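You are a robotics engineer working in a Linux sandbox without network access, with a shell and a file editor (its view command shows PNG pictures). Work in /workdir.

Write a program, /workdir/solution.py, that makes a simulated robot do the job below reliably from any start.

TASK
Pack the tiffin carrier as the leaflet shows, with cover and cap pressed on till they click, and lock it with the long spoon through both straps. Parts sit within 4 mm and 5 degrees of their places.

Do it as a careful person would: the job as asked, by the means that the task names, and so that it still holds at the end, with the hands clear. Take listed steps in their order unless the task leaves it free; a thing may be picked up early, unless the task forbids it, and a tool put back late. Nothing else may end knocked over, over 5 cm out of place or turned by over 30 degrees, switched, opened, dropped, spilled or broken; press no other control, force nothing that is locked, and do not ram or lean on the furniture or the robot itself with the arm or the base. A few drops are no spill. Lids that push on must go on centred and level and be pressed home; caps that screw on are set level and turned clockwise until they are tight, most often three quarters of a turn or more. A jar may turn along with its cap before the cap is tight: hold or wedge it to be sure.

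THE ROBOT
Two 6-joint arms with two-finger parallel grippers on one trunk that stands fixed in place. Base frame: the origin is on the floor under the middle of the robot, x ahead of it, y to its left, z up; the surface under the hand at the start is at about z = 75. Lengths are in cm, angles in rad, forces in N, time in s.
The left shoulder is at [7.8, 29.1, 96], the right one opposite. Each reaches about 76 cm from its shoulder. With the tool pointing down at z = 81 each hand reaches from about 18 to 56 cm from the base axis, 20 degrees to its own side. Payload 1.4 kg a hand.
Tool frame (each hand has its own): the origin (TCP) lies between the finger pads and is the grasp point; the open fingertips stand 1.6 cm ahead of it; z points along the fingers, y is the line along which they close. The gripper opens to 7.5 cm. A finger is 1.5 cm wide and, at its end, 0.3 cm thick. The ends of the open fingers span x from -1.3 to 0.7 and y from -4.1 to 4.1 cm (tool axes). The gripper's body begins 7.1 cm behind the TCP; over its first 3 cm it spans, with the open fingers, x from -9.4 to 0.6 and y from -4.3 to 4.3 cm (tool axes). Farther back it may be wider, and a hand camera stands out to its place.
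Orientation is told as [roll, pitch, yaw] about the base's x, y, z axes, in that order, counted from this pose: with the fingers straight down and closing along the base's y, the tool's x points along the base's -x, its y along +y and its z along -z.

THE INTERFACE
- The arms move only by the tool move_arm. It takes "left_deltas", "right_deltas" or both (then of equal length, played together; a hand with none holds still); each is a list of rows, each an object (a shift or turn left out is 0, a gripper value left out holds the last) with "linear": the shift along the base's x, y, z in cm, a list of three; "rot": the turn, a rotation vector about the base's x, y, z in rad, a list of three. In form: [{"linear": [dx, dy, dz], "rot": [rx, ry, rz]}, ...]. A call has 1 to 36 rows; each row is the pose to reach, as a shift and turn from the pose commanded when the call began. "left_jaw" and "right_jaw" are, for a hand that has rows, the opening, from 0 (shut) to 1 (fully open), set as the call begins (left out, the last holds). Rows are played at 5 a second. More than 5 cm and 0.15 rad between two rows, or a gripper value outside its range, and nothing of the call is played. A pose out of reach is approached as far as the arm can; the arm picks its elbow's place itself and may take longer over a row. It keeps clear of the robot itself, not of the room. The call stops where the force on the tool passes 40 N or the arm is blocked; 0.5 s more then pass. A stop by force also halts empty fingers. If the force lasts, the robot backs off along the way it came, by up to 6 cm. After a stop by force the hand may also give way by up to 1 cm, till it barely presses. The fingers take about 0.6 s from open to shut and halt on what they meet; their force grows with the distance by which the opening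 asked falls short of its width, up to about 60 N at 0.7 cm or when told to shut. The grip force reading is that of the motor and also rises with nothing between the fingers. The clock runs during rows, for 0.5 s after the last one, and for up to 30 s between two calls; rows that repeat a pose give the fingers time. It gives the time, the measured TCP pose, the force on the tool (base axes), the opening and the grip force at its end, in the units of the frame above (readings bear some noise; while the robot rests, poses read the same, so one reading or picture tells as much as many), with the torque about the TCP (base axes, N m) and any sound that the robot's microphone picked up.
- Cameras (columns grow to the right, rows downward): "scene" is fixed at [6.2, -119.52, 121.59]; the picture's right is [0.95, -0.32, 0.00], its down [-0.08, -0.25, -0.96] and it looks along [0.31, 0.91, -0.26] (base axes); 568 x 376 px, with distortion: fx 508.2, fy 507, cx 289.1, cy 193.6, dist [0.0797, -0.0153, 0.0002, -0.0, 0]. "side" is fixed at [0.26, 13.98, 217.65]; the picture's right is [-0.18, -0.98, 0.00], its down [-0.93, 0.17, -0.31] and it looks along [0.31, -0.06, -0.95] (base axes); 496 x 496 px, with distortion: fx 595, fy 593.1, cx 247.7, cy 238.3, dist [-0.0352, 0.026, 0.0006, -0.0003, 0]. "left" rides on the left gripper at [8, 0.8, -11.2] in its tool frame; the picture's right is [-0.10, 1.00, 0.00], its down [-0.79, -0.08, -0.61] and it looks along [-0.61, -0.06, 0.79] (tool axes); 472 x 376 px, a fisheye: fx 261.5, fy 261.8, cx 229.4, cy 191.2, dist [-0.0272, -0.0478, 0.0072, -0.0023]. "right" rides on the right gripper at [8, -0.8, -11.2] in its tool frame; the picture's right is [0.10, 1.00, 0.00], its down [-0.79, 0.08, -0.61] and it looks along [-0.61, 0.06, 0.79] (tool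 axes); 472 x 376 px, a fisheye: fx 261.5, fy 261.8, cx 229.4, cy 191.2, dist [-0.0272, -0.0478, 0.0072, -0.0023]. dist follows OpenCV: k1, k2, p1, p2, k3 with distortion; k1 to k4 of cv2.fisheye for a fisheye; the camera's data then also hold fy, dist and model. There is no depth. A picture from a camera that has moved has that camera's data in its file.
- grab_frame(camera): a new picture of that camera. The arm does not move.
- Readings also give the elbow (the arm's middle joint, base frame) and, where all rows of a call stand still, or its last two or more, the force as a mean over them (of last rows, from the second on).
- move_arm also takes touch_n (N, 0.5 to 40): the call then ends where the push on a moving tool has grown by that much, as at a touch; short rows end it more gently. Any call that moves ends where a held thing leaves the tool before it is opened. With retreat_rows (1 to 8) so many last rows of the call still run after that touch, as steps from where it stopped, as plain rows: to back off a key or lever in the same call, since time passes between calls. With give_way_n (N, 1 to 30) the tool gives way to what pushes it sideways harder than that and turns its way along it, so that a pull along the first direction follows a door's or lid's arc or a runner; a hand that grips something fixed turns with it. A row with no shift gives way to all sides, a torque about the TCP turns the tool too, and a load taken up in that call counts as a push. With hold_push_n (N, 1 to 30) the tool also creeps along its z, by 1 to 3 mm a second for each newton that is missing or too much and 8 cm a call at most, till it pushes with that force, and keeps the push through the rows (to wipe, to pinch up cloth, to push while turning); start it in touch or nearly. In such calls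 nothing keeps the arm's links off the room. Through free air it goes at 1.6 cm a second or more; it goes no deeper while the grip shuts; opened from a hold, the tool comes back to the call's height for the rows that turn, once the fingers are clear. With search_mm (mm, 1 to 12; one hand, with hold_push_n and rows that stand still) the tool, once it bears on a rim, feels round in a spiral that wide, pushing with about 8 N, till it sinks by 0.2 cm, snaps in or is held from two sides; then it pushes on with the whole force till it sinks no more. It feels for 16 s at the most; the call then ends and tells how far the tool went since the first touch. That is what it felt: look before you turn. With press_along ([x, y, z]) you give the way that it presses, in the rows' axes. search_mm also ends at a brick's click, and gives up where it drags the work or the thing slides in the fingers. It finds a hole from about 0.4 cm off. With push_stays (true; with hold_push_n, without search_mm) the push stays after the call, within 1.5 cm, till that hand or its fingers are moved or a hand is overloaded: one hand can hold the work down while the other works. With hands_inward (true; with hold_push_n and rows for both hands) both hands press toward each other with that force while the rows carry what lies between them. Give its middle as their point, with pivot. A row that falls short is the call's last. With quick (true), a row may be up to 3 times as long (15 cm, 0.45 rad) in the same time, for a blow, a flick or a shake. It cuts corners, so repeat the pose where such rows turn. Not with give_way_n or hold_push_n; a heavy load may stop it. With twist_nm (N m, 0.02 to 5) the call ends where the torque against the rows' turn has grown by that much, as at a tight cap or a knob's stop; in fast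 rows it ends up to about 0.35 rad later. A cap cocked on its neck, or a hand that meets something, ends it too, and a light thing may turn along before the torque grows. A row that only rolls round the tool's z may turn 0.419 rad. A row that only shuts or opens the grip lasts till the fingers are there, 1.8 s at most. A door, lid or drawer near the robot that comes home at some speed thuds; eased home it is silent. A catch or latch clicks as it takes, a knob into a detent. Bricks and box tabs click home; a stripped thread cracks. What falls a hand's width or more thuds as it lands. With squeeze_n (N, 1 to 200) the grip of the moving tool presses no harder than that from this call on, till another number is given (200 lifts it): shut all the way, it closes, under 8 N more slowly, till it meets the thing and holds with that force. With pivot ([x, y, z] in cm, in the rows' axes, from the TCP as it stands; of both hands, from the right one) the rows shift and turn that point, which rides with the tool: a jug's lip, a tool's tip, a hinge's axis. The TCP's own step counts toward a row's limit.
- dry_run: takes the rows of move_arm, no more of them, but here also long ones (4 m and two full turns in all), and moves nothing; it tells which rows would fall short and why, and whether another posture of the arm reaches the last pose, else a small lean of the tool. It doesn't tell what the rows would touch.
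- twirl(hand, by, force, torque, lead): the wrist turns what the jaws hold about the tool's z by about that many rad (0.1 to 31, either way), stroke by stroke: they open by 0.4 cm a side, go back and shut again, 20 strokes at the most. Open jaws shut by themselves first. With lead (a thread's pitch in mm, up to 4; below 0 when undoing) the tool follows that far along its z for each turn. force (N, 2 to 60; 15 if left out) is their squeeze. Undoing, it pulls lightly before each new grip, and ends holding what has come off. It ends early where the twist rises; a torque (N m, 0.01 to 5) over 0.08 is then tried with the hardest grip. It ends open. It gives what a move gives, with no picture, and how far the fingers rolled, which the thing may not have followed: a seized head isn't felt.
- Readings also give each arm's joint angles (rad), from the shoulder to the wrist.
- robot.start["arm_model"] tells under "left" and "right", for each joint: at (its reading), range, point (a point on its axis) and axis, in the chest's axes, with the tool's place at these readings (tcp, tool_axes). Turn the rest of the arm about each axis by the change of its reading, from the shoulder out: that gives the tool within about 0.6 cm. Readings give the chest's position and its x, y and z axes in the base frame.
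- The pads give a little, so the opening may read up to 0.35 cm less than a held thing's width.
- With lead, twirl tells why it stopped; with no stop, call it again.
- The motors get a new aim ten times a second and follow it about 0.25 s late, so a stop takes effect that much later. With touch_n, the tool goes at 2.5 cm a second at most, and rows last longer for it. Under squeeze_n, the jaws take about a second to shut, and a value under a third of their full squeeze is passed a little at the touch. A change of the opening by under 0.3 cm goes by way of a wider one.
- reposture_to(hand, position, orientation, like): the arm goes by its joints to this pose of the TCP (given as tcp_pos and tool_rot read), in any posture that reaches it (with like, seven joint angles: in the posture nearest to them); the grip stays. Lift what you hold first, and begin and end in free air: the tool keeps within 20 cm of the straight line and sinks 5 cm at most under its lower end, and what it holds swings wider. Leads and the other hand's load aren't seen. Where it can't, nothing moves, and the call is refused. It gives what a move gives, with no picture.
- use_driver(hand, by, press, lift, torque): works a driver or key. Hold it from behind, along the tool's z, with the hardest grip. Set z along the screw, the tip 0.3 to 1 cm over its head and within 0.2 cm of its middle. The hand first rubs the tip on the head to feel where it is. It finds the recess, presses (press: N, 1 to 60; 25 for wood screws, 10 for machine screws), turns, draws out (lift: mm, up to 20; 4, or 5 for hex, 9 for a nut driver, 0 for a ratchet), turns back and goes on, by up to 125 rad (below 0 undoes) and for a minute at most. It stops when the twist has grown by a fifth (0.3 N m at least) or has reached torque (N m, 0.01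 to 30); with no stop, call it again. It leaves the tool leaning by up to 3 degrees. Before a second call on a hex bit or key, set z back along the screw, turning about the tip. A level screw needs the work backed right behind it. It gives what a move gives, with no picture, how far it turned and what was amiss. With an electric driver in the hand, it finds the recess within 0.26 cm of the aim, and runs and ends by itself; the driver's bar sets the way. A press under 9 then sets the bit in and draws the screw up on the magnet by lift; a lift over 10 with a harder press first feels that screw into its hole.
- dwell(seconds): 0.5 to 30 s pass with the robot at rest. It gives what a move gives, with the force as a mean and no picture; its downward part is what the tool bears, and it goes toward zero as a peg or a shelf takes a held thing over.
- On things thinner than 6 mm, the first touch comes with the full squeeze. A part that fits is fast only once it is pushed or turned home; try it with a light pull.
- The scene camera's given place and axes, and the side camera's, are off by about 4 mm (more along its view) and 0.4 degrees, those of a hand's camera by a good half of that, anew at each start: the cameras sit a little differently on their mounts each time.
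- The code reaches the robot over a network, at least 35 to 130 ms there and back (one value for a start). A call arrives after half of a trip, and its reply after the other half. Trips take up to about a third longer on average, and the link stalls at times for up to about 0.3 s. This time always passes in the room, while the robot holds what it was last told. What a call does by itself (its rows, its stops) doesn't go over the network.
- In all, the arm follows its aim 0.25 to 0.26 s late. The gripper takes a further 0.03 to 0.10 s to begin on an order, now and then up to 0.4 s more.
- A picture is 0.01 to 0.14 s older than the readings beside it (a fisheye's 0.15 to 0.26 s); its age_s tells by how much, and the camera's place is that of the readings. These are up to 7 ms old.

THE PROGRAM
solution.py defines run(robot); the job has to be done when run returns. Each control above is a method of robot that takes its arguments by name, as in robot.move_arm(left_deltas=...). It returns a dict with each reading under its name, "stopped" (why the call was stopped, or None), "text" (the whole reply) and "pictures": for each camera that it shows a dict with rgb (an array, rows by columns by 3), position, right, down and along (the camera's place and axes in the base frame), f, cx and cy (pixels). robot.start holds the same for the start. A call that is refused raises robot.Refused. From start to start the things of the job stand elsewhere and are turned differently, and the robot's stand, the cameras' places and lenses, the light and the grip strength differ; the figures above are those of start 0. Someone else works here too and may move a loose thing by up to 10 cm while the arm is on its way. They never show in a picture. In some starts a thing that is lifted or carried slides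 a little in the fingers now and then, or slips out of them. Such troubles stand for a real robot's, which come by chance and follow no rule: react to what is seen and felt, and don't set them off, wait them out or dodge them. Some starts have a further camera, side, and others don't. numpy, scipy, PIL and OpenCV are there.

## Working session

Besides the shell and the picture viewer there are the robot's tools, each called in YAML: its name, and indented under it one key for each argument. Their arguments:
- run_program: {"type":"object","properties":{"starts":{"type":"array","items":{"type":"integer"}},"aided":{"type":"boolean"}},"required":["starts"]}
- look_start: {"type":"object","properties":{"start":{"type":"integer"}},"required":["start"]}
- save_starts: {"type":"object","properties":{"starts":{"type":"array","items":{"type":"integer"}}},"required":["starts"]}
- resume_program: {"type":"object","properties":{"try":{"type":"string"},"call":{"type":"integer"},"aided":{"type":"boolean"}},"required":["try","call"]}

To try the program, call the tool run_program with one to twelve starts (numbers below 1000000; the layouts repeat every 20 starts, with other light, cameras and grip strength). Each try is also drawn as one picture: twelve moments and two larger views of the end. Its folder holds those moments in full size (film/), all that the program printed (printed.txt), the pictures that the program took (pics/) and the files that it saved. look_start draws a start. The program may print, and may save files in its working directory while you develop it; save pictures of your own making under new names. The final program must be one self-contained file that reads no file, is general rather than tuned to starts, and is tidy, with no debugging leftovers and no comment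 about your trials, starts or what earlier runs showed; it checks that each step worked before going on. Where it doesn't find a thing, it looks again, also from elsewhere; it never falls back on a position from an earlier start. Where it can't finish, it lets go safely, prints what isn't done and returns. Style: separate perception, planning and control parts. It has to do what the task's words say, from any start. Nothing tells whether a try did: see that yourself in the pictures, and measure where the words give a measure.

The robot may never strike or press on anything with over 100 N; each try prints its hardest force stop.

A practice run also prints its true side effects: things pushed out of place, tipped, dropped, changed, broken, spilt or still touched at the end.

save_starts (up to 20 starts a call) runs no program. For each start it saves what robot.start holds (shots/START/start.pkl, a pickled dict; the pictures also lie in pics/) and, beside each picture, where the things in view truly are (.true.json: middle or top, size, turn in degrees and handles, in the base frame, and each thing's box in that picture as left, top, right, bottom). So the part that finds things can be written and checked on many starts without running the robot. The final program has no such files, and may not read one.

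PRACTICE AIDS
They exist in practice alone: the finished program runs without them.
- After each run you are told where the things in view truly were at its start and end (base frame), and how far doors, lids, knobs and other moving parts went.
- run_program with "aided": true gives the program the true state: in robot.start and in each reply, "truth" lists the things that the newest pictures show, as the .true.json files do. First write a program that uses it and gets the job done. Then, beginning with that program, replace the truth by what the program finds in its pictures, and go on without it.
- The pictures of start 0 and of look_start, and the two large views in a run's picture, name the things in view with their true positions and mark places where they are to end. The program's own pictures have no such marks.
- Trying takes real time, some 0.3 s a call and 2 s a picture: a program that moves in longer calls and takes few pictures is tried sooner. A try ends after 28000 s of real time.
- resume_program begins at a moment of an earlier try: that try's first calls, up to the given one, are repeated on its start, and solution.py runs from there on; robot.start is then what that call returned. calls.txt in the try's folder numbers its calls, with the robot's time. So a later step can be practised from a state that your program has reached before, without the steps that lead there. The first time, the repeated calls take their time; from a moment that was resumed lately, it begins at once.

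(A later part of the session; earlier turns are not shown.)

run_program:
  starts: [40,41,42,43,44,46,47,48,49,51,53,54]
  aided: true

```text
start 40: the program ran to its end; ended at 1017 s after 547 calls; force stops 0; side effects: none; picture: runs/030_start40/film.png
truly, at the start (base frame, cm): carrier frame middle [47.6, 3.5, 82.6], turned -116.0 degrees; dal tin middle [33.0, 21.8, 77.8], turned -93.0 degrees; rice tin middle [32.0, -16.4, 77.8], turned -171.0 degrees; bread tin middle [32.5, 36.7, 77.8], turned 92.0 degrees; pickle pot middle [45.6, 44.7, 77.1], turned 26.0 degrees; carrier lid middle [33.6, -33.9, 77.8], turned 73.0 degrees; locking spoon middle [48.0, -21.5, 76.9], turned -90.0 degrees; dal cover middle [33.1, 2.6, 75.7], turned 23.0 degrees; pot cap middle [42.5, 33.5, 76.3], turned -20.0 degrees; first tiffin board middle [39.2, 29.5, 75.4], turned -93.0 degrees; second tiffin board middle [42.0, -23.5, 76.0], turned -90.0 degrees; tumbler middle [58.0, 19.5, 79.6], turned -90.0 degrees; teaspoon middle [54.5, 33.0, 75.7], turned -84.0 degrees
truly, at the end (base frame, cm): carrier frame middle [45.5, -1.6, 82.6], turned -21.0 degrees; dal tin middle [45.4, -1.6, 77.4], turned -21.0 degrees; rice tin middle [45.4, -1.6, 81.4], turned 159.0 degrees; bread tin middle [45.5, -1.4, 85.4], turned 159.0 degrees; pickle pot middle [45.6, -1.5, 85.1], turned -159.0 degrees; carrier lid middle [45.6, -1.5, 89.4], turned 159.0 degrees; locking spoon middle [44.3, -1.0, 88.3], turned 158.0 degrees; dal cover middle [45.4, -1.6, 78.4], turned 31.0 degrees; pot cap middle [45.6, -1.5, 86.2], turned -161.0 degrees; holder cap middle [30.5, -48.4, 76.4], turned -49.0 degrees; toothpick holder middle [32.9, -46.1, 76.4], turned -46.0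 degrees; curry plate middle [34.6, -61.7, 76.4], turned -50.0 degrees; first tiffin board middle [39.2, 29.5, 75.4], turned -93.0 degrees; jug lid middle [53.2, -70.2, 97.0], turned 28.0 degrees; second tiffin board middle [42.0, -23.5, 76.0], turned -90.0 degrees; water jug middle [51.0, -71.4, 85.9], turned 28.0 degrees
Taking it up again: the lid is not where it was
The carrier is packed and locked.

start 41: the program ran to its end; ended at 863 s after 461 calls; force stops 0; side effects: none; picture: runs/030_start41/film.png
truly, at the start (base frame, cm): carrier frame middle [44.0, -6.3, 82.6], turned 14.0 degrees; dal tin middle [40.1, 13.0, 77.8], turned -90.0 degrees; rice tin middle [36.5, -22.6, 77.8], turned 155.0 degrees; bread tin middle [37.9, 31.3, 77.8], turned 144.0 degrees; pickle pot middle [51.1, 27.9, 77.1], turned -116.0 degrees; carrier lid middle [38.9, -42.0, 77.8], turned -24.0 degrees; locking spoon middle [52.9, -31.0, 76.9], turned -87.0 degrees; dal cover middle [52.3, 12.5, 76.5], turned -90.0 degrees; pot cap middle [50.1, 37.7, 76.1], turned -169.0 degrees; first tiffin board middle [45.8, 21.0, 75.4], turned -90.0 degrees; second tiffin board middle [47.0, -33.2, 76.0], turned -87.0 degrees; teaspoon middle [59.5, 23.0, 75.7], turned -84.0 degrees; tumbler middle [63.0, 9.5, 79.6], turned -90.0 degrees
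truly, at the end (base frame, cm): carrier frame middle [36.7, -3.6, 82.6], turned -65.0 degrees; dal tin middle [36.6, -3.6, 77.4], turned -65.0 degrees; rice tin middle [36.7, -3.6, 81.4], turned -65.0 degrees; bread tin middle [36.6, -3.6, 85.4], turned 114.0 degrees; pickle pot middle [36.7, -3.6, 85.1], turned 178.0 degrees; carrier lid middle [36.7, -3.6, 89.4], turned -66.0 degrees; locking spoon middle [37.2, -4.8, 88.3], turned -66.0 degrees; dal cover middle [36.6, -3.6, 78.4], turned 24.0 degrees; pot cap middle [36.7, -3.6, 86.2], turned -27.0 degrees; holder cap middle [35.4, -58.4, 76.4], turned -49.0 degrees; toothpick holder middle [37.8, -56.1, 76.4], turned -46.0 degrees; second tiffin board middle [47.0, -33.2, 76.0], turned -87.0 degrees; curry plate middle [39.6, -71.7, 76.4], turned -50.0 degrees; first tiffin board middle [45.8, 21.0, 75.4], turned -90.0 degrees
The carrier is packed and locked.

start 42: the program ran to its end; ended at 369 s after 184 calls; force stops 0; side effects: none; picture: runs/030_start42/film.png
truly, at the start (base frame, cm): carrier frame middle [54.4, 4.1, 82.6], turned -32.0 degrees; dal tin middle [41.9, 23.4, 77.8], turned 11.0 degrees; rice tin middle [39.6, -10.8, 77.8], turned -91.0 degrees; bread tin middle [40.2, 48.0, 77.8], turned -68.0 degrees; pickle pot middle [57.5, 52.3, 76.3], turned 177.0 degrees; carrier lid middle [46.1, -33.7, 77.8], turned 94.0 degrees; locking spoon middle [54.9, -21.3, 76.9], turned -85.0 degrees; dal cover middle [40.1, 5.4, 75.7], turned -82.0 degrees; pot cap middle [45.8, 35.1, 76.3], turned 117.0 degrees; holder cap middle [35.5, -48.4, 76.4], turned -49.0 degrees; toothpick holder middle [37.9, -46.1, 76.4], turned -46.0 degrees; first tiffin board middle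 [44.6, 32.5, 75.4], turned -89.0 degrees; curry plate middle [39.6, -61.7, 76.4], turned -50.0 degrees; teaspoon middle [59.5, 33.0, 75.7], turned -84.0 degrees; second tiffin board middle [49.1, -23.9, 76.0], turned -85.0 degrees; tumbler middle [63.0, 19.5, 79.6], turned -90.0 degrees
truly, at the end (base frame, cm): carrier frame middle [35.9, 14.3, 83.2], turned -39.0 degrees; dal tin middle [38.0, 5.4, 77.0], turned -93.0 degrees; rice tin middle [39.6, -10.8, 77.8], turned -91.0 degrees; bread tin middle [40.2, 48.0, 77.8], turned -68.0 degrees; pickle pot middle [57.5, 52.3, 76.3], turned 177.0 degrees; carrier lid middle [46.1, -33.7, 77.8], turned 94.0 degrees; locking spoon middle [54.9, -21.3, 76.9], turned -85.0 degrees; dal cover middle [47.8, -18.8, 76.5], turned -82.0 degrees; pot cap middle [45.8, 35.1, 76.3], turned 117.0 degrees; holder cap middle [35.5, -48.4, 76.4], turned -49.0 degrees; toothpick holder middle [37.9, -46.1, 76.4], turned -46.0 degrees; curry plate middle [39.6, -61.7, 76.4], turned -50.0 degrees; first tiffin board middle [44.6, 32.5, 75.4], turned -89.0 degrees; jug lid middle [58.2, -70.2, 97.0], turned 28.0 degrees; second tiffin board middle [49.1, -23.9, 76.0], turned -85.0 degrees; water jug middle [56.0, -71.4, 85.9], turned 28.0 degrees
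Taking it up again: the frame is not where it was
Taking it up again: the frame is not where it was
Taking it up again: the carrier is not where it was
Taking it up again: the frame was not found
Taking it up again: the frame was not found
Taking it up again: the frame was not found
Taking it up again: the frame was not found
Taking it up again: the frame was not found
Taking it up again: the frame was not found
Taking it up again: the frame was not found
Taking it up again: the frame was not found
Taking it up again: the frame was not found
Taking it up again: the frame was not found
Taking it up again: the frame was not found
Stopped: the frame was not found
Not done: dal, cover, rice, bread, pot, cap, lid, spoon

start 43: the program ran to its end; ended at 841 s after 455 calls; force stops 0; side effects: none; picture: runs/030_start43/film.png
truly, at the start (base frame, cm): carrier frame middle [42.2, 3.1, 82.6], turned -89.0 degrees; dal tin middle [40.1, 19.0, 77.8], turned 94.0 degrees; rice tin middle [31.3, -12.8, 77.8], turned -74.0 degrees; bread tin middle [30.1, 39.0, 77.8], turned -90.0 degrees; pickle pot middle [24.7, 28.9, 77.1], turned -159.0 degrees; carrier lid middle [31.3, -33.6, 77.8], turned 30.0 degrees; locking spoon middle [46.2, -21.3, 76.9], turned -84.0 degrees; dal cover middle [40.9, 33.3, 76.5], turned 178.0 degrees; pot cap middle [29.3, 3.8, 75.5], turned 52.0 degrees; first tiffin board middle [35.8, 31.0, 75.4], turned -90.0 degrees; tumbler middle [53.0, 19.5, 79.6], turned -90.0 degrees; second tiffin board middle [40.5, -24.0, 76.0], turned -84.0 degrees; teaspoon middle [49.5, 33.0, 75.7], turned -84.0 degrees; mug middle [66.5, 17.5, 79.7], turned 110.0 degrees; toothpick holder middle [27.8, -46.1, 76.4], turned -46.0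 degrees; holder cap middle [25.4, -48.4, 76.4], turned -49.0 degrees
truly, at the end (base frame, cm): carrier frame middle [42.1, 3.1, 82.6], turned -89.0 degrees; dal tin middle [42.0, 3.2, 77.4], turned 91.0 degrees; rice tin middle [42.0, 3.1, 81.4], turned -89.0 degrees; bread tin middle [42.1, 3.2, 85.4], turned 91.0 degrees; pickle pot middle [42.1, 3.3, 85.1], turned 157.0 degrees; carrier lid middle [42.1, 3.1, 89.4], turned 91.0 degrees; locking spoon middle [42.1, 1.7, 88.3], turned -89.0 degrees; dal cover middle [42.0, 3.2, 78.4], turned -92.0 degrees; pot cap middle [42.1, 3.3, 86.2], turned -94.0 degrees; holder cap middle [25.4, -48.4, 76.4], turned -49.0 degrees; toothpick holder middle [27.8, -46.1, 76.4], turned -46.0 degrees; curry plate middle [29.6, -61.7, 76.4], turned -50.0 degrees; first tiffin board middle [35.8, 31.0, 75.4], turned -90.0 degrees; jug lid middle [48.2, -70.2, 97.0], turned 28.0 degrees; water jug middle [46.0, -71.4, 85.9], turned 28.0 degrees; second tiffin board middle [40.5, -24.0, 76.0], turned -84.0 degrees
Taking it up again: the fingers missed the cap
The carrier is packed and locked.

start 44: the program ran to its end; ended at 854 s after 439 calls; force stops 0; side effects: none; picture: runs/030_start44/film.png
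truly, at the start (base frame, cm): carrier frame middle [41.9, -6.7, 82.6], turned 35.0 degrees; dal tin middle [32.7, 25.0, 77.8], turned -122.0 degrees; rice tin middle [34.3, -23.8, 77.8], turned -121.0 degrees; bread tin middle [40.4, 43.5, 77.0], turned -162.0 degrees; pickle pot middle [53.0, 36.4, 76.9], turned -14.0 degrees; carrier lid middle [35.0, -43.5, 77.8], turned 88.0 degrees; locking spoon middle [49.2, -32.8, 76.9], turned -95.0 degrees; dal cover middle [47.3, 12.5, 76.5], turned -90.0 degrees; pot cap middle [37.6, 7.7, 76.3], turned 153.0 degrees; second tiffin board middle [43.0, -34.2, 76.0], turned -95.0 degrees; first tiffin board middle [40.8, 21.0, 75.4], turned -90.0 degrees; teaspoon middle [54.5, 23.0, 75.7], turned -84.0 degrees
truly, at the end (base frame, cm): carrier frame middle [35.5, -5.2, 82.6], turned 66.0 degrees; dal tin middle [35.4, -5.1, 77.4], turned 66.0 degrees; rice tin middle [35.4, -5.3, 81.4], turned -115.0 degrees; bread tin middle [35.4, -5.1, 85.4], turned 66.0 degrees; pickle pot middle [35.4, -5.1, 85.1], turned -179.0 degrees; carrier lid middle [35.4, -5.3, 89.4], turned 66.0 degrees; locking spoon middle [34.8, -6.4, 88.3], turned -114.0 degrees; dal cover middle [35.4, -5.1, 78.4], turned -55.0 degrees; pot cap middle [35.4, -5.1, 86.2], turned 9.0 degrees; toothpick holder middle [32.8, -56.1, 76.4], turned -46.0 degrees; holder cap middle [30.4, -58.4, 76.4], turned -49.0 degrees; second tiffin board middle [43.0, -34.2, 76.0], turned -95.0 degrees; curry plate middle [34.6, -71.7, 76.4], turned -50.0 degrees; first tiffin board middle [40.8, 21.0, 75.4], turned -90.0 degrees
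The carrier is packed and locked.

start 46: the program ran to its end; ended at 816 s after 432 calls; force stops 0; side effects: none; picture: runs/030_start46/film.png
truly, at the start (base frame, cm): carrier frame middle [46.0, -4.2, 82.6], turned -75.0 degrees; dal tin middle [37.6, 14.5, 77.8], turned -2.0 degrees; rice tin middle [29.7, -18.4, 77.8], turned -71.0 degrees; bread tin middle [41.3, 43.6, 77.6], turned 159.0 degrees; pickle pot middle [24.7, 44.9, 76.3], turned 1.0 degrees; carrier lid middle [28.7, -38.1, 77.8], turned -140.0 degrees; locking spoon middle [45.0, -27.9, 76.9], turned -94.0 degrees; dal cover middle [31.9, 0.5, 75.7], turned -74.0 degrees; pot cap middle [23.5, 30.1, 76.1], turned 170.0 degrees; first tiffin board middle [35.8, 26.0, 75.4], turned -90.0 degrees; teaspoon middle [49.5, 28.0, 75.7], turned -84.0 degrees; tumbler middle [53.0, 14.5, 79.6], turned -90.0 degrees; second tiffin board middle [38.9, -29.6, 76.0], turned -94.0 degrees; mug middle [66.5, 12.5, 79.7], turned 110.0 degrees
truly, at the end (base frame, cm): carrier frame middle [30.4, 1.3, 82.6], turned -45.0 degrees; dal tin middle [30.4, 1.4, 77.4], turned -45.0 degrees; rice tin middle [30.3, 1.3, 81.4], turned -44.0 degrees; bread tin middle [30.3, 1.3, 85.4], turned 135.0 degrees; pickle pot middle [30.3, 1.2, 85.1], turned -179.0 degrees; carrier lid middle [30.3, 1.2, 89.4], turned -44.0 degrees; locking spoon middle [31.4, 0.3, 88.3], turned -45.0 degrees; dal cover middle [30.4, 1.4, 78.4], turned -29.0 degrees; pot cap middle [30.3, 1.2, 86.2], turned -101.0 degrees; toothpick holder middle [27.8, -51.1, 76.4], turned -46.0 degrees; holder cap middle [25.4, -53.4, 76.4], turned -49.0 degrees; curry plate middle [29.6, -66.7, 76.4], turned -50.0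 degrees; second tiffin board middle [38.9, -29.6, 76.0], turned -94.0 degrees; first tiffin board middle [35.8, 26.0, 75.4], turned -90.0 degrees; jug lid middle [48.2, -75.2, 97.0], turned 28.0 degrees; water jug middle [46.0, -76.4, 85.9], turned 28.0 degrees
The carrier is packed and locked.

start 47: the program ran to its end; ended at 766 s after 418 calls; force stops 0; side effects: none; picture: runs/030_start47/film.png
truly, at the start (base frame, cm): carrier frame middle [50.4, -14.5, 82.6], turned -131.0 degrees; dal tin middle [32.9, 2.5, 77.8], turned -153.0 degrees; rice tin middle [40.6, -28.7, 77.8], turned -179.0 degrees; bread tin middle [32.5, 27.9, 77.7], turned -114.0 degrees; pickle pot middle [51.0, 34.4, 76.3], turned -119.0 degrees; carrier lid middle [34.9, -51.5, 77.8], turned 104.0 degrees; locking spoon middle [49.7, -41.2, 76.9], turned -93.0 degrees; dal cover middle [33.3, -15.9, 75.7], turned 59.0 degrees; pot cap middle [45.7, 13.8, 76.3], turned 59.0 degrees; second tiffin board middle [43.6, -43.0, 76.0], turned -93.0 degrees; tumbler middle [58.0, -0.5, 79.6], turned -90.0 degrees; first tiffin board middle [40.8, 11.0, 75.4], turned -90.0 degrees; teaspoon middle [54.5, 13.0, 75.7], turned -84.0 degrees; leaflet middle [71.0, -41.7, 88.3], turned -92.0 degrees
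truly, at the end (base frame, cm): carrier frame middle [35.4, -11.6, 82.6], turned -67.0 degrees; dal tin middle [35.3, -11.5, 77.4], turned -67.0 degrees; rice tin middle [35.3, -11.6, 81.4], turned -67.0 degrees; bread tin middle [35.3, -11.6, 85.4], turned 113.0 degrees; pickle pot middle [35.3, -11.7, 85.1], turned -112.0 degrees; carrier lid middle [35.3, -11.5, 89.4], turned 113.0 degrees; locking spoon middle [35.8, -12.9, 88.3], turned -67.0 degrees; dal cover middle [35.3, -11.5, 78.4], turned 22.0 degrees; pot cap middle [35.3, -11.7, 86.2], turned 67.0 degrees; second tiffin board middle [43.6, -43.0, 76.0], turned -93.0 degrees; toothpick holder middle [32.8, -66.1, 76.4], turned -46.0 degrees; holder cap middle [30.4, -68.4, 76.4], turned -49.0 degrees
The carrier is packed and locked.

start 48: the program ran to its end; ended at 764 s after 420 calls; force stops 0; side effects: none; picture: runs/030_start48/film.png
truly, at the start (base frame, cm): carrier frame middle [55.4, -16.1, 82.6], turned -112.0 degrees; dal tin middle [39.7, 5.0, 77.8], turned -88.0 degrees; rice tin middle [37.3, -24.1, 77.5], turned -14.0 degrees; bread tin middle [40.4, 26.6, 77.8], turned 94.0 degrees; pickle pot middle [49.4, 13.5, 77.1], turned 119.0 degrees; carrier lid middle [40.6, -46.9, 77.8], turned -61.0 degrees; locking spoon middle [53.0, -41.5, 76.9], turned -90.0 degrees; dal cover middle [51.9, 4.9, 76.5], turned -88.0 degrees; pot cap middle [42.3, 16.2, 76.3], turned -123.0 degrees; second tiffin board middle [47.0, -43.5, 76.0], turned -90.0 degrees; first tiffin board middle [45.2, 13.2, 75.4], turned -88.0 degrees; tumbler middle [63.0, -0.5, 79.6], turned -90.0 degrees
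truly, at the end (base frame, cm): carrier frame middle [35.8, -9.7, 82.6], turned -44.0 degrees; dal tin middle [35.8, -9.6, 77.4], turned -44.0 degrees; rice tin middle [35.7, -9.7, 81.4], turned -44.0 degrees; bread tin middle [35.6, -9.7, 85.4], turned 136.0 degrees; pickle pot middle [35.6, -9.7, 85.1], turned -30.0 degrees; carrier lid middle [35.7, -9.7, 89.4], turned -44.0 degrees; locking spoon middle [36.9, -10.6, 88.3], turned -44.0 degrees; dal cover middle [35.8, -9.6, 78.4], turned -103.0 degrees; pot cap middle [35.6, -9.7, 86.2], turned 102.0 degrees; toothpick holder middle [37.8, -66.1, 76.4], turned -46.0 degrees; second tiffin board middle [47.0, -43.5, 76.0], turned -90.0 degrees; holder cap middle [35.4, -68.4, 76.4], turned -49.0 degrees
Taking it up again: the frame is not where it was
The carrier is packed and locked.

start 49: the program ran to its end; ended at 807 s after 409 calls; force stops 0; side effects: none; picture: runs/030_start49/film.png
truly, at the start (base frame, cm): carrier frame middle [52.3, -13.0, 82.6], turned 12.0 degrees; dal tin middle [45.1, 3.0, 77.8], turned -90.0 degrees; rice tin middle [48.1, -28.0, 77.8], turned 21.0 degrees; bread tin middle [47.6, 22.3, 77.8], turned -95.0 degrees; pickle pot middle [57.6, 31.2, 76.3], turned -1.0 degrees; carrier lid middle [51.8, -52.9, 77.8], turned 167.0 degrees; locking spoon middle [62.4, -39.5, 76.9], turned -90.0 degrees; dal cover middle [57.3, 2.5, 76.5], turned -90.0 degrees; pot cap middle [37.7, 13.6, 75.9], turned -116.0 degrees; holder cap middle [40.4, -68.4, 76.4], turned -49.0 degrees; toothpick holder middle [42.8, -66.1, 76.4], turned -46.0 degrees; second tiffin board middle [56.4, -41.5, 76.0], turned -90.0 degrees; curry plate middle [44.6, -81.7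, 76.4], turned -50.0 degrees
truly, at the end (base frame, cm): carrier frame middle [41.5, -11.6, 82.6], turned -45.0 degrees; dal tin middle [41.5, -11.6, 77.4], turned -45.0 degrees; rice tin middle [41.4, -11.6, 81.4], turned -45.0 degrees; bread tin middle [41.4, -11.5, 85.4], turned -45.0 degrees; pickle pot middle [41.5, -11.6, 85.1], turned -137.0 degrees; carrier lid middle [41.5, -11.6, 89.4], turned -45.0 degrees; locking spoon middle [53.9, -38.8, 76.0], turned -87.0 degrees; dal cover middle [41.5, -11.6, 78.4], turned -76.0 degrees; pot cap middle [41.5, -11.6, 86.2], turned -89.0 degrees; toothpick holder middle [42.8, -66.1, 76.4], turned -46.0 degrees; holder cap middle [40.4, -68.4, 76.4], turned -49.0 degrees; second tiffin board middle [56.4, -41.5, 76.0], turned -90.0 degrees
Taking it up again: the cap is not where it was
Taking it up again: no clear way for the right hand
Taking it up again: no way to go on was found
Taking it up again: no clear way for the right hand
Taking it up again: no way to go on was found
Taking it up again: no clear way for the right hand
Taking it up again: no way to go on was found
Taking it up again: no clear way for the right hand
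Taking it up again: no way to go on was found
Taking it up again: no clear way for the right hand
Taking it up again: no way to go on was found
Taking it up again: no clear way for the right hand
Taking it up again: no way to go on was found
Stopped: no clear way for the right hand
Not done: spoon

start 51: the program ran to its end; ended at 1185 s after 700 calls; force stops 0; side effects: tf pot cap is still touched; picture: runs/030_start51/film.png
truly, at the start (base frame, cm): carrier frame middle [49.1, 0.7, 82.6], turned -84.0 degrees; dal tin middle [25.9, 7.6, 77.0], turned -51.0 degrees; rice tin middle [27.9, -14.5, 77.8], turned -84.0 degrees; bread tin middle [26.0, 42.7, 77.8], turned -140.0 degrees; pickle pot middle [31.3, 24.2, 77.1], turned 151.0 degrees; carrier lid middle [32.8, -31.4, 77.8], turned -92.0 degrees; locking spoon middle [44.8, -21.8, 76.9], turned -92.0 degrees; dal cover middle [41.7, 16.3, 76.5], turned 171.0 degrees; pot cap middle [44.5, 48.4, 75.9], turned -156.0 degrees; first tiffin board middle [35.0, 30.4, 75.4], turned -89.0 degrees; second tiffin board middle [38.8, -23.6, 76.0], turned -92.0 degrees; tumbler middle [53.0, 19.5, 79.6], turned -90.0 degrees; teaspoon middle [49.5, 33.0, 75.7], turned -84.0 degrees; leaflet middle [67.1, -21.6, 88.3], turned -91.0 degrees; mug middle [66.5, 17.5, 79.7], turned 110.0 degrees; toothpick holder middle [27.8, -46.1, 76.4], turned -46.0 degrees
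truly, at the end (base frame, cm): carrier frame middle [39.6, -0.2, 82.6], turned -67.0 degrees; dal tin middle [39.6, -0.1, 77.4], turned -68.0 degrees; rice tin middle [39.6, -0.2, 81.4], turned -67.0 degrees; bread tin middle [39.6, -0.2, 85.4], turned 112.0 degrees; pickle pot middle [39.6, -0.2, 85.1], turned -143.0 degrees; carrier lid middle [32.8, -31.3, 77.8], turned -92.0 degrees; locking spoon middle [44.9, -21.8, 76.9], turned -92.0 degrees; dal cover middle [39.6, -0.1, 78.4], turned -77.0 degrees; pot cap middle [39.3, 0.3, 87.5], turned 130.0 degrees; bread crumb middle [59.8, 4.7, 75.2], turned 60.0 degrees; tumbler middle [53.0, 19.5, 79.6], turned -90.0 degrees; bread crumb middle [61.0, 5.0, 75.2], turned -90.0 degrees; holder cap middle [25.4, -48.4, 76.4], turned -49.0 degrees; bread crumb middle [61.7, 6.1, 75.2], turned 10.0 degrees; toothpick holder middle [27.8, -46.1, 76.4], turned -46.0 degrees; second tiffin board middle [38.8, -23.6, 76.0], turned -92.0 degrees
Taking it up again: stopped in row 8 (left hand): the held thing left the tool; the commanded pose is now the measured one
Taking it up again: stopped in row 11 (left hand): the held thing left the tool; the commanded pose is now the measured one
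Taking it up again: stopped in row 15 (left hand): the held thing left the tool; the commanded pose is now the measured one
Taking it up again: the cap does not go in
Taking it up again: the cap does not go in
Taking it up again: the cap does not go in
BUDGET spent ['cap', 'lid', 'spoon']

start 53: the program ran to its end; ended at 863 s after 460 calls; force stops 0; side effects: none; picture: runs/030_start53/film.png
truly, at the start (base frame, cm): carrier frame middle [35.1, -4.1, 82.6], turned 142.0 degrees; dal tin middle [32.6, 14.3, 77.8], turned 176.0 degrees; rice tin middle [33.5, -22.1, 77.8], turned -111.0 degrees; bread tin middle [31.9, 36.8, 77.8], turned -61.0 degrees; pickle pot middle [43.9, 37.9, 76.8], turned 155.0 degrees; carrier lid middle [34.3, -42.2, 77.8], turned -89.0 degrees; locking spoon middle [50.2, -31.9, 76.9], turned -89.0 degrees; dal cover middle [47.3, 12.5, 76.5], turned -90.0 degrees; pot cap middle [46.8, 23.5, 76.3], turned -90.0 degrees; first tiffin board middle [40.8, 21.0, 75.4], turned -90.0 degrees; tumbler middle [58.0, 9.5, 79.6], turned -90.0 degrees; teaspoon middle [54.5, 23.0, 75.7], turned -84.0 degrees; second tiffin board middle [44.2, -34.0, 76.0], turned -89.0 degrees; mug middle [71.5, 7.5, 79.7], turned 110.0 degrees
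truly, at the end (base frame, cm): carrier frame middle [35.0, -4.0, 82.6], turned 142.0 degrees; dal tin middle [35.0, -3.9, 77.4], turned 142.0 degrees; rice tin middle [34.9, -4.0, 81.4], turned 143.0 degrees; bread tin middle [35.0, -3.8, 85.4], turned -37.0 degrees; pickle pot middle [35.0, -3.8, 85.1], turned 127.0 degrees; carrier lid middle [34.9, -3.9, 89.4], turned -38.0 degrees; locking spoon middle [36.2, -5.1, 88.3], turned -38.0 degrees; dal cover middle [35.0, -3.9, 78.4], turned -128.0 degrees; pot cap middle [35.0, -3.8, 86.2], turned 97.0 degrees; toothpick holder middle [32.9, -56.1, 76.4], turned -46.0 degrees; holder cap middle [30.5, -58.4, 76.4], turned -49.0 degrees; second tiffin board middle [44.2, -34.0, 76.0], turned -89.0 degrees; curry plate middle [34.6, -71.7, 76.4], turned -50.0 degrees; first tiffin board middle [40.8, 21.0, 75.4], turned -90.0 degrees
Taking it up again: stopped in row 10 (left hand): the held thing left the tool; the commanded pose is now the measured one
The carrier is packed and locked.

start 54: the program ran to its end; ended at 797 s after 423 calls; force stops 0; side effects: none; picture: runs/030_start54/film.png
truly, at the start (base frame, cm): carrier frame middle [50.6, -15.9, 82.6], turned -41.0 degrees; dal tin middle [30.4, 8.0, 77.8], turned 17.0 degrees; rice tin middle [33.6, -22.9, 77.4], turned -42.0 degrees; bread tin middle [30.8, 32.0, 77.6], turned 140.0 degrees; pickle pot middle [42.4, 27.9, 77.1], turned 137.0 degrees; carrier lid middle [33.7, -51.0, 77.8], turned 38.0 degrees; locking spoon middle [50.0, -41.2, 76.9], turned -91.0 degrees; dal cover middle [46.3, 6.0, 76.5], turned -90.0 degrees; pot cap middle [35.8, -9.8, 75.5], turned -61.0 degrees; first tiffin board middle [39.8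, 14.5, 75.4], turned -90.0 degrees; second tiffin board middle [43.9, -43.1, 76.0], turned -91.0 degrees; teaspoon middle [54.5, 13.0, 75.7], turned -84.0 degrees; tumbler middle [58.0, -0.5, 79.6], turned -90.0 degrees
truly, at the end (base frame, cm): carrier frame middle [36.4, -7.3, 82.6], turned -67.0 degrees; dal tin middle [36.2, -7.3, 77.4], turned -67.0 degrees; rice tin middle [36.3, -7.4, 81.4], turned 113.0 degrees; bread tin middle [36.4, -7.2, 85.4], turned 113.0 degrees; pickle pot middle [36.5, -7.3, 85.1], turned 70.0 degrees; carrier lid middle [36.4, -7.4, 89.4], turned 113.0 degrees; locking spoon middle [36.7, -8.6, 88.3], turned -67.0 degrees; dal cover middle [36.2, -7.3, 78.4], turned -127.0 degrees; pot cap middle [36.5, -7.3, 86.2], turned -127.0 degrees; second tiffin board middle [43.9, -43.1, 76.0], turned -91.0 degrees; toothpick holder middle [32.8, -66.1, 76.4], turned -46.0 degrees; holder cap middle [30.4, -68.4, 76.4], turned -49.0 degrees; first tiffin board middle [39.8, 14.5, 75.4], turned -90.0 degrees
The carrier is packed and locked.
```

```bash
cd /workdir; sed -n 250,284p src/i_plan.py; grep -v '^\[ck' runs/030_start42/calls.log | sed -n 20,150p | cut -c1-170
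```

```text
        world, radius = self.world, RADII[name] + 0.8
        boards = np.vstack([apply(world.pose(board), SHAPES[board].solids[0].points) for board in BOARDS])
        low, high = boards.min(0) + (2.5, 4, 0), boards.max(0) - (0, 4, 0)
        poses = np.array([upright(place, yaw) for place in corners(*map(np.arange, low[:2], high[:2], (step, step)), (TABLE,)) for yaw in yaws])
        points = spines(name, poses)
        inside = world.over_boards(points)
        level = (inside > radius).all(1) | (inside < -radius).all(1)
        within = (points[..., :2] >= low[:2] - 0.01).all(-1) & (points[..., 1] < high[1]) & (world.beyond_boards(points) < -radius - 1)
        poses[:, 2, 3] += BOARD * (inside[:, 0] > 0) + 2.0 * (name == 'spoon')
        return poses[level & within.all(1)]

    def station_costs(self, stations):
        """For poses of the frame: how hard it is to bring every part there."""
        total, middle = np.zeros(len(stations)), upright((36, 0, TABLE), np.pi / 2)
        for name in self.loose():
            grips, grip_costs = grips_of(name)
            seats = pose(Z * (seat_height(name) - SEATS[name][1][2])) @ seat_poses(name)[::3 if name in ROUND else 1]
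            tools = (middle @ seats)[:, None] @ grips
            fitting = self.crowding(tools.reshape(-1, 4, 4), WIDTHS[name] + RELEASE_SPARE, apply(middle, cloud_of('frame'))).reshape(tools.shape[:2])
            picking = np.minimum(self.picking(name, self.obstacles(but=[name, 'frame'])), grip_costs + (25 if name == 'spoon' else 5))
            easiest = np.full(len(stations), 40.0)
            for hand, costs in zip(HANDS, picking[:, None] + fitting):
                best = np.argsort(costs.ravel())[:150]
                seat, grip = np.unravel_index(best, costs.shape)
                ends = [stations[:, None] @ (seats[seat] @ pose(share * run_up(name)) @ grips[grip]) for share in (0, 1)]
                easiest = np.minimum(easiest, (costs.ravel()[best] + np.maximum(*(self.strain(hand, end) for end in ends))).min(1))
            total += easiest
        return total

    def toward_station(self):
        """The next transfer that gets the frame to a good place to work at; None once it stands at one."""
        for other in set(self.world.held()) - {'frame'}:
            return self.to_spot(other)
        world, stations = self.world, self.spots('frame', 2.0, np.arange(8) * np.pi / 8)
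        rooms = {name: free_room('frame', stations, apply(world.pose(name), cloud_of(name))) for name in self.loose()}
29 move r 7  [39.81, 5.34, 77.39] [-0.7, 0.5, 0.3] 3.7  
30 move r 4 {'right_jaw': 0.0} [39.87, 5.53, 77.4] [-0.3, -0.4, 2.9] 1.66  
31 move r 9  [39.77, 5.35, 79.29] [0.1, 0.6, -0.9] 1.66  
32 look r  cover 0.82/61/2 board1 0.94/33/3 rice 0.87/48/1 frame 0.92/166/1
   held [ 0.08  0.13  0.27  0.04 -0.02 -0.  ]
== down cover [ 47.62 -18.78  75.8 ] tilt 0.00 cost 3.2
34 move r 28  [47.42, -18.96, 79.51] [0.0, -0.6, 0.6] 1.66  
35 look r  cover 0.91/61/1 board1 0.93/34/1 board2 0.94/32/4 lid 0.88/23/5 dal 0.69/60/0 rice 0.91/240/7 bread 0.39/24/0 spoon 0.92/98/6
36 move r 7  [47.27, -19.15, 78.18] [0.6, -0.3, 1.7] 1.66  
37 move r 6  [47.65, -19.16, 78.13] [-2.1, 0.0, 1.1] 1.66  
38 move r 4 {'right_jaw': 0.3546666666666667} [47.84, -19.09, 78.16] [-0.4, -0.8, 0.1] 2.66  
39 move r 11  [47.56, -19.27, 84.18] [0.3, 0.2, -1.0] 2.66  
40 look r  cover 0.98/93/5 board1 0.95/44/1 board2 0.95/38/2 dal 0.76/99/0 rice 0.91/270/5 bread 0.53/49/0 frame 0.90/43/3 spoon 0.89/100/3
== pick frame right 7.6 [39.52  5.23 75.  ]
42 move r 15 {'right_jaw': 0.30666666666666664} [49.59, 6.9, 94.96] [-1.9, -2.7, 0.1] 2.37  
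43 look r  frame 0.87/197/4 board1 0.97/95/1 cap 0.96/62/1 dal 0.80/265/2 bread 0.68/245/4 pot 0.89/41/0
44 move r 6  [49.24, 7.1, 93.33] [0.9, 0.4, 0.3] 2.37  
45 look r  frame* 0.42/228/4 board1 0.97/96/1 cap 0.73/51/1 dal 0.75/272/2 bread 0.70/232/4 pot 0.91/41/0
!! TROUBLE the frame is not where it was
46 move l 4 {'left_jaw': 1.0} [24.18, 46.32, 103.13] [0.5, -1.4, -0.2] 7.51  
47 move r 4 {'right_jaw': 0.316} [49.21, 7.11, 93.3] [0.2, -0.3, 0.4] 2.37  
48 move r 5  [49.03, 7.2, 93.64] [1.0, 0.1, 0.7] 2.37  
50 move r 28  [23.91, -46.29, 103.43] [1.2, 0.3, 0.8] 2.37  
52 move l 24  [46.23, 7.86, 97.62] [-1.3, 0.2, -0.3] 7.51  
53 look l  board2 0.98/88/2 lid 0.93/156/4 rice 0.86/274/7 cover 0.98/81/1 spoon 0.94/101/0
55 move l 23  [47.56, -0.12, 92.85] [-1.3, 1.6, -0.5] 7.51  
56 look l  board1 0.96/56/2 board2 0.90/27/0 cap 0.92/25/0 dal 0.84/134/0 pot 0.91/41/0 spoon 0.91/49/2
== find frame True (array([57.87,  0.02, 74.98]), array([0., 0., 1.]))
56 look l  frame 0.66/257/1 board1 0.96/56/1 board2 0.91/27/0 cap 0.89/26/0 dal 0.84/134/0 pot 0.91/41/0 spoon 0.91/49/1
== pick frame right 7.8 [39.54  5.2  75.  ]
58 move l 21  [46.11, 27.38, 97.24] [1.2, -0.9, -0.5] 7.51  
59 move l 21  [23.71, 45.9, 102.96] [0.8, 1.1, 1.4] 7.51  
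61 move r 27 {'right_jaw': 0.30666666666666664} [52.38, 2.88, 94.6] [-1.3, -0.7, -1.7] 2.37  
62 look r  frame 0.59/196/13 board1 0.96/101/4 cap 0.94/59/2 dal 0.76/266/0 bread 0.63/229/3 pot 0.88/42/0
63 move r 7  [52.67, 2.73, 92.97] [0.8, 0.2, 0.2] 2.37  
64 look r  frame 0.63/219/5 board1 0.91/99/1 cap 0.94/43/0 dal 0.76/265/1 bread 0.62/220/4 pot 0.89/42/0
65 move r 6  [52.29, 2.38, 92.5] [-0.8, -0.6, 0.4] 2.37  
66 move r 6  [52.51, 2.55, 92.73] [0.2, -0.6, 0.0] 2.37  
67 move r 6  [52.55, 2.64, 92.94] [-0.4, -1.6, -0.2] 2.37  
68 move r 13  [52.55, 2.5, 89.42] [0.4, -1.0, 0.8] 2.37  
69 move r 8  [52.5, 2.46, 88.43] [-0.3, -0.6, 0.4] 2.37  
70 move r 4 {'right_jaw': 0.0} [52.45, 2.45, 88.16] [0.3, -1.0, 2.7] 0.3  
71 move r 8  [52.8, 2.17, 88.69] [0.0, -0.9, -4.6] 0.3  
72 look r  frame 0.56/201/3 board1 0.94/96/1 dal 0.75/249/2 bread 0.47/206/2 pot 0.88/42/0
   held [ 0.   -0.21  0.3  -0.    0.   -0.02]
== down frame [39.54  5.2  75.  ] tilt 0.00 cost 7.8
74 move r 30  [36.79, 9.72, 89.92] [0.3, 0.3, -3.8] 0.3  
75 look r  frame 0.46/199/9 board1 0.81/95/1 cap 0.91/42/1 dal 0.83/278/2 bread 0.70/225/4 pot 0.87/41/0
76 move r 11  [36.7, 10.71, 89.43] [0.9, -0.9, -0.7] 0.3  
77 move r 9  [36.73, 10.69, 89.02] [-1.8, -2.4, 4.0] 0.3  
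78 move r 4 {'right_jaw': 0.17333333333333334} [36.88, 11.07, 89.02] [-0.5, -0.8, 1.3] 1.29  
79 move r 12  [36.82, 11.12, 95.2] [0.2, -1.2, -0.5] 1.29  
80 look r  frame* 0.46/179/3 board1 0.90/84/1 cap 0.96/68/1 dal 0.82/289/3 bread 0.74/275/4 pot 0.96/85/0
!! TROUBLE the frame is not where it was
81 move l 4 {'left_jaw': 1.0} [23.56, 45.9, 102.92] [1.2, 0.4, 0.4] 7.51  
82 move r 4 {'right_jaw': 0.2} [36.77, 11.17, 95.45] [0.8, 0.6, -0.7] 1.48  
84 move r 19  [44.35, -22.25, 99.92] [0.7, 0.3, 1.1] 1.48  
85 move r 19  [23.69, -46.33, 103.39] [0.9, 0.1, 0.2] 1.48  
87 move l 20  [36.34, 26.97, 97.86] [1.3, 0.5, 0.6] 7.51  
88 move l 20  [31.48, 4.86, 92.43] [0.1, 0.7, -0.1] 7.51  
89 look l  board1 0.74/65/0 board2 0.97/76/3 lid 0.95/209/0 cap 0.82/70/0 dal 0.79/276/6 rice 0.87/274/4 cover 0.96/52/0 pot 0.86/32/0 spoon 0.89/131/1
91 move l 30  [37.54, 8.2, 94.48] [0.2, 0.0, -0.1] 7.51  
92 look l  board2 0.94/66/1 lid 0.87/168/1 rice 0.86/239/2 cover 0.95/36/0 spoon 0.92/91/0
== find frame True (array([ 39.88, -11.25,  75.77]), array([-0., -0.,  1.]))
92 look l  frame 0.64/229/1 board2 0.91/44/2 lid 0.85/104/0 rice 0.86/220/2 cover 0.97/67/1 spoon 0.93/90/0
== pick dal left 2.8 final
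94 move l 28 {'left_jaw': 0.30666666666666664} [44.04, 19.52, 86.02] [-1.0, 0.1, 0.3] 2.37  
95 look l  dal 0.91/256/4 board1 0.94/59/0 cap 0.96/65/1 bread 0.59/247/1 pot 0.91/41/1
96 move l 9  [43.83, 19.0, 82.49] [0.0, -0.8, 0.9] 2.37  
97 look l  dal 0.92/238/1 board1 0.89/55/1 cap 0.94/35/0 bread 0.60/195/1 pot 0.86/41/2
98 move l 6  [43.47, 19.09, 82.17] [-1.7, 0.8, 0.5] 2.37  
99 move l 6  [43.78, 19.04, 82.33] [-0.1, 0.8, -0.1] 2.37  
100 move l 8  [43.89, 18.97, 81.11] [-0.4, -0.1, 1.2] 2.37  
101 move l 8  [43.98, 19.42, 80.15] [-1.2, -0.2, 0.0] 2.37  
102 move l 4 {'left_jaw': 0.0} [44.09, 19.45, 80.17] [1.1, 0.4, 1.0] 0.3  
103 move l 10  [44.02, 19.51, 82.27] [0.7, -0.2, -4.2] 0.3  
104 look l  dal 0.93/214/1 board1 0.78/38/1 bread 0.61/192/2 pot 0.88/40/1
   held [ 0.36 -0.12 -0.05 -0.01 -0.01  0.01]
106 move l 31  [43.56, 8.69, 100.13] [0.1, 1.0, -3.1] 0.26  
107 move l 31  [34.78, -10.73, 96.79] [0.7, -0.8, -1.3] 0.26  
108 look l  dal 0.83/224/6 frame 0.55/83/0 rice 0.79/100/4 cover 0.96/56/2 spoon 0.95/53/0
       dal [-0.11  0.18 15.96 -1.    1.66 -1.94] sd [0.1  0.09 0.06 0.66 0.67 1.03] 
!! TROUBLE the carrier is not where it was
109 move l 4 {'left_jaw': 0.0} [34.77, -10.73, 96.78] [1.4, -1.2, -1.8] 0.26  
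110 move l 5  [34.69, -10.7, 97.11] [-0.1, -0.7, -3.1] 0.26  
111 move r 4 {'right_jaw': 0.2} [23.53, -46.33, 103.37] [0.1, -0.7, 0.2] 1.48  
113 move r 23  [36.17, -27.21, 97.94] [-1.1, 0.2, 0.4] 1.48  
114 look r  board1 0.58/66/3 board2 0.95/40/1 dal 0.73/55/3 rice 0.84/175/3 cover 0.98/94/1 spoon 0.94/97/1
== find frame False 
== find frame False 
!! TROUBLE the frame was not found
115 move l 4 {'left_jaw': 0.0} [34.68, -10.75, 97.21] [-0.5, -0.7, -1.9] 0.26  
116 move r 4 {'right_jaw': 0.2} [36.2, -27.19, 97.96] [0.2, 0.0, -1.0] 1.48  
118 move r 5  [36.69, -27.35, 98.26] [-0.5, 0.4, -2.1] 1.48  
119 look r  board1 0.52/66/0 board2 0.95/41/1 dal 0.70/59/1 rice 0.84/175/2 cover 0.98/94/1 spoon 0.94/93/0
== find frame False 
== find frame False 
!! TROUBLE the frame was not found
120 move l 4 {'left_jaw': 0.0} [34.67, -10.78, 97.27] [0.1, -0.1, -2.7] 0.26  
121 move r 4 {'right_jaw': 0.2} [36.72, -27.35, 98.3] [-0.7, 0.3, -0.1] 1.48  
123 move r 5  [36.02, -27.29, 98.24] [0.2, -0.3, 0.3] 1.48  
124 look r  board1 0.44/66/1 board2 0.95/41/0 dal 0.74/55/1 rice 0.91/175/2 cover 0.98/94/1 spoon 0.94/99/1
== find frame False 
== find frame False 
!! TROUBLE the frame was not found
125 move l 4 {'left_jaw': 0.0} [34.67, -10.8, 97.33] [1.2, -0.5, -2.4] 0.26  
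126 move r 4 {'right_jaw': 0.2} [35.99, -27.28, 98.23] [1.1, -1.5, 0.1] 1.48  
128 move r 5  [36.46, -27.29, 97.84] [-1.1, 0.3, -0.2] 1.48  
129 look r  board1 0.51/67/1 board2 0.95/41/1 dal 0.69/57/1 rice 0.87/175/3 cover 0.98/94/0 spoon 0.93/97/0
== find frame False 
== find frame False 
!! TROUBLE the frame was not found
130 move l 4 {'left_jaw': 0.0} [34.67, -10.78, 97.37] [0.5, -0.2, -1.6] 0.26  
131 move r 4 {'right_jaw': 0.2} [36.46, -27.28, 97.83] [-0.7, 0.3, 0.4] 1.48  
133 move r 5  [36.13, -27.2, 98.01] [0.5, 0.2, 0.1] 1.48  
134 look r  board1 0.46/64/0 board2 0.95/40/1 dal 0.75/55/2 rice 0.87/173/1 cover 0.98/94/0 spoon 0.94/97/0
== find frame False 
== find frame False 
!! TROUBLE the frame was not found
135 move l 4 {'left_jaw': 0.0} [34.67, -10.79, 97.4] [-0.2, -0.7, -3.0] 0.26  
136 move r 4 {'right_jaw': 0.2} [36.12, -27.17, 98.02] [0.1, -0.3, -1.0] 1.48  
138 move r 5  [36.11, -27.16, 98.02] [0.5, 0.1, -0.8] 1.48  
139 look r  board1 0.43/65/0 board2 0.95/40/0 dal 0.77/56/0 rice 0.89/175/1 cover 0.98/94/0 spoon 0.93/97/0
== find frame False 
== find frame False 
!! TROUBLE the frame was not found
140 move l 4 {'left_jaw': 0.0} [34.67, -10.81, 97.43] [0.3, -0.5, -2.2] 0.26  
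141 move r 4 {'right_jaw': 0.2} [36.13, -27.13, 98.05] [1.1, -1.3, 1.2] 1.48  
143 move r 5  [36.53, -27.38, 98.17] [0.9, 0.6, 1.3] 1.48  
144 look r  board1 0.47/67/0 board2 0.94/40/0 dal 0.75/60/1 rice 0.83/175/1 cover 0.98/94/0 spoon 0.94/93/0
== find frame False 
```

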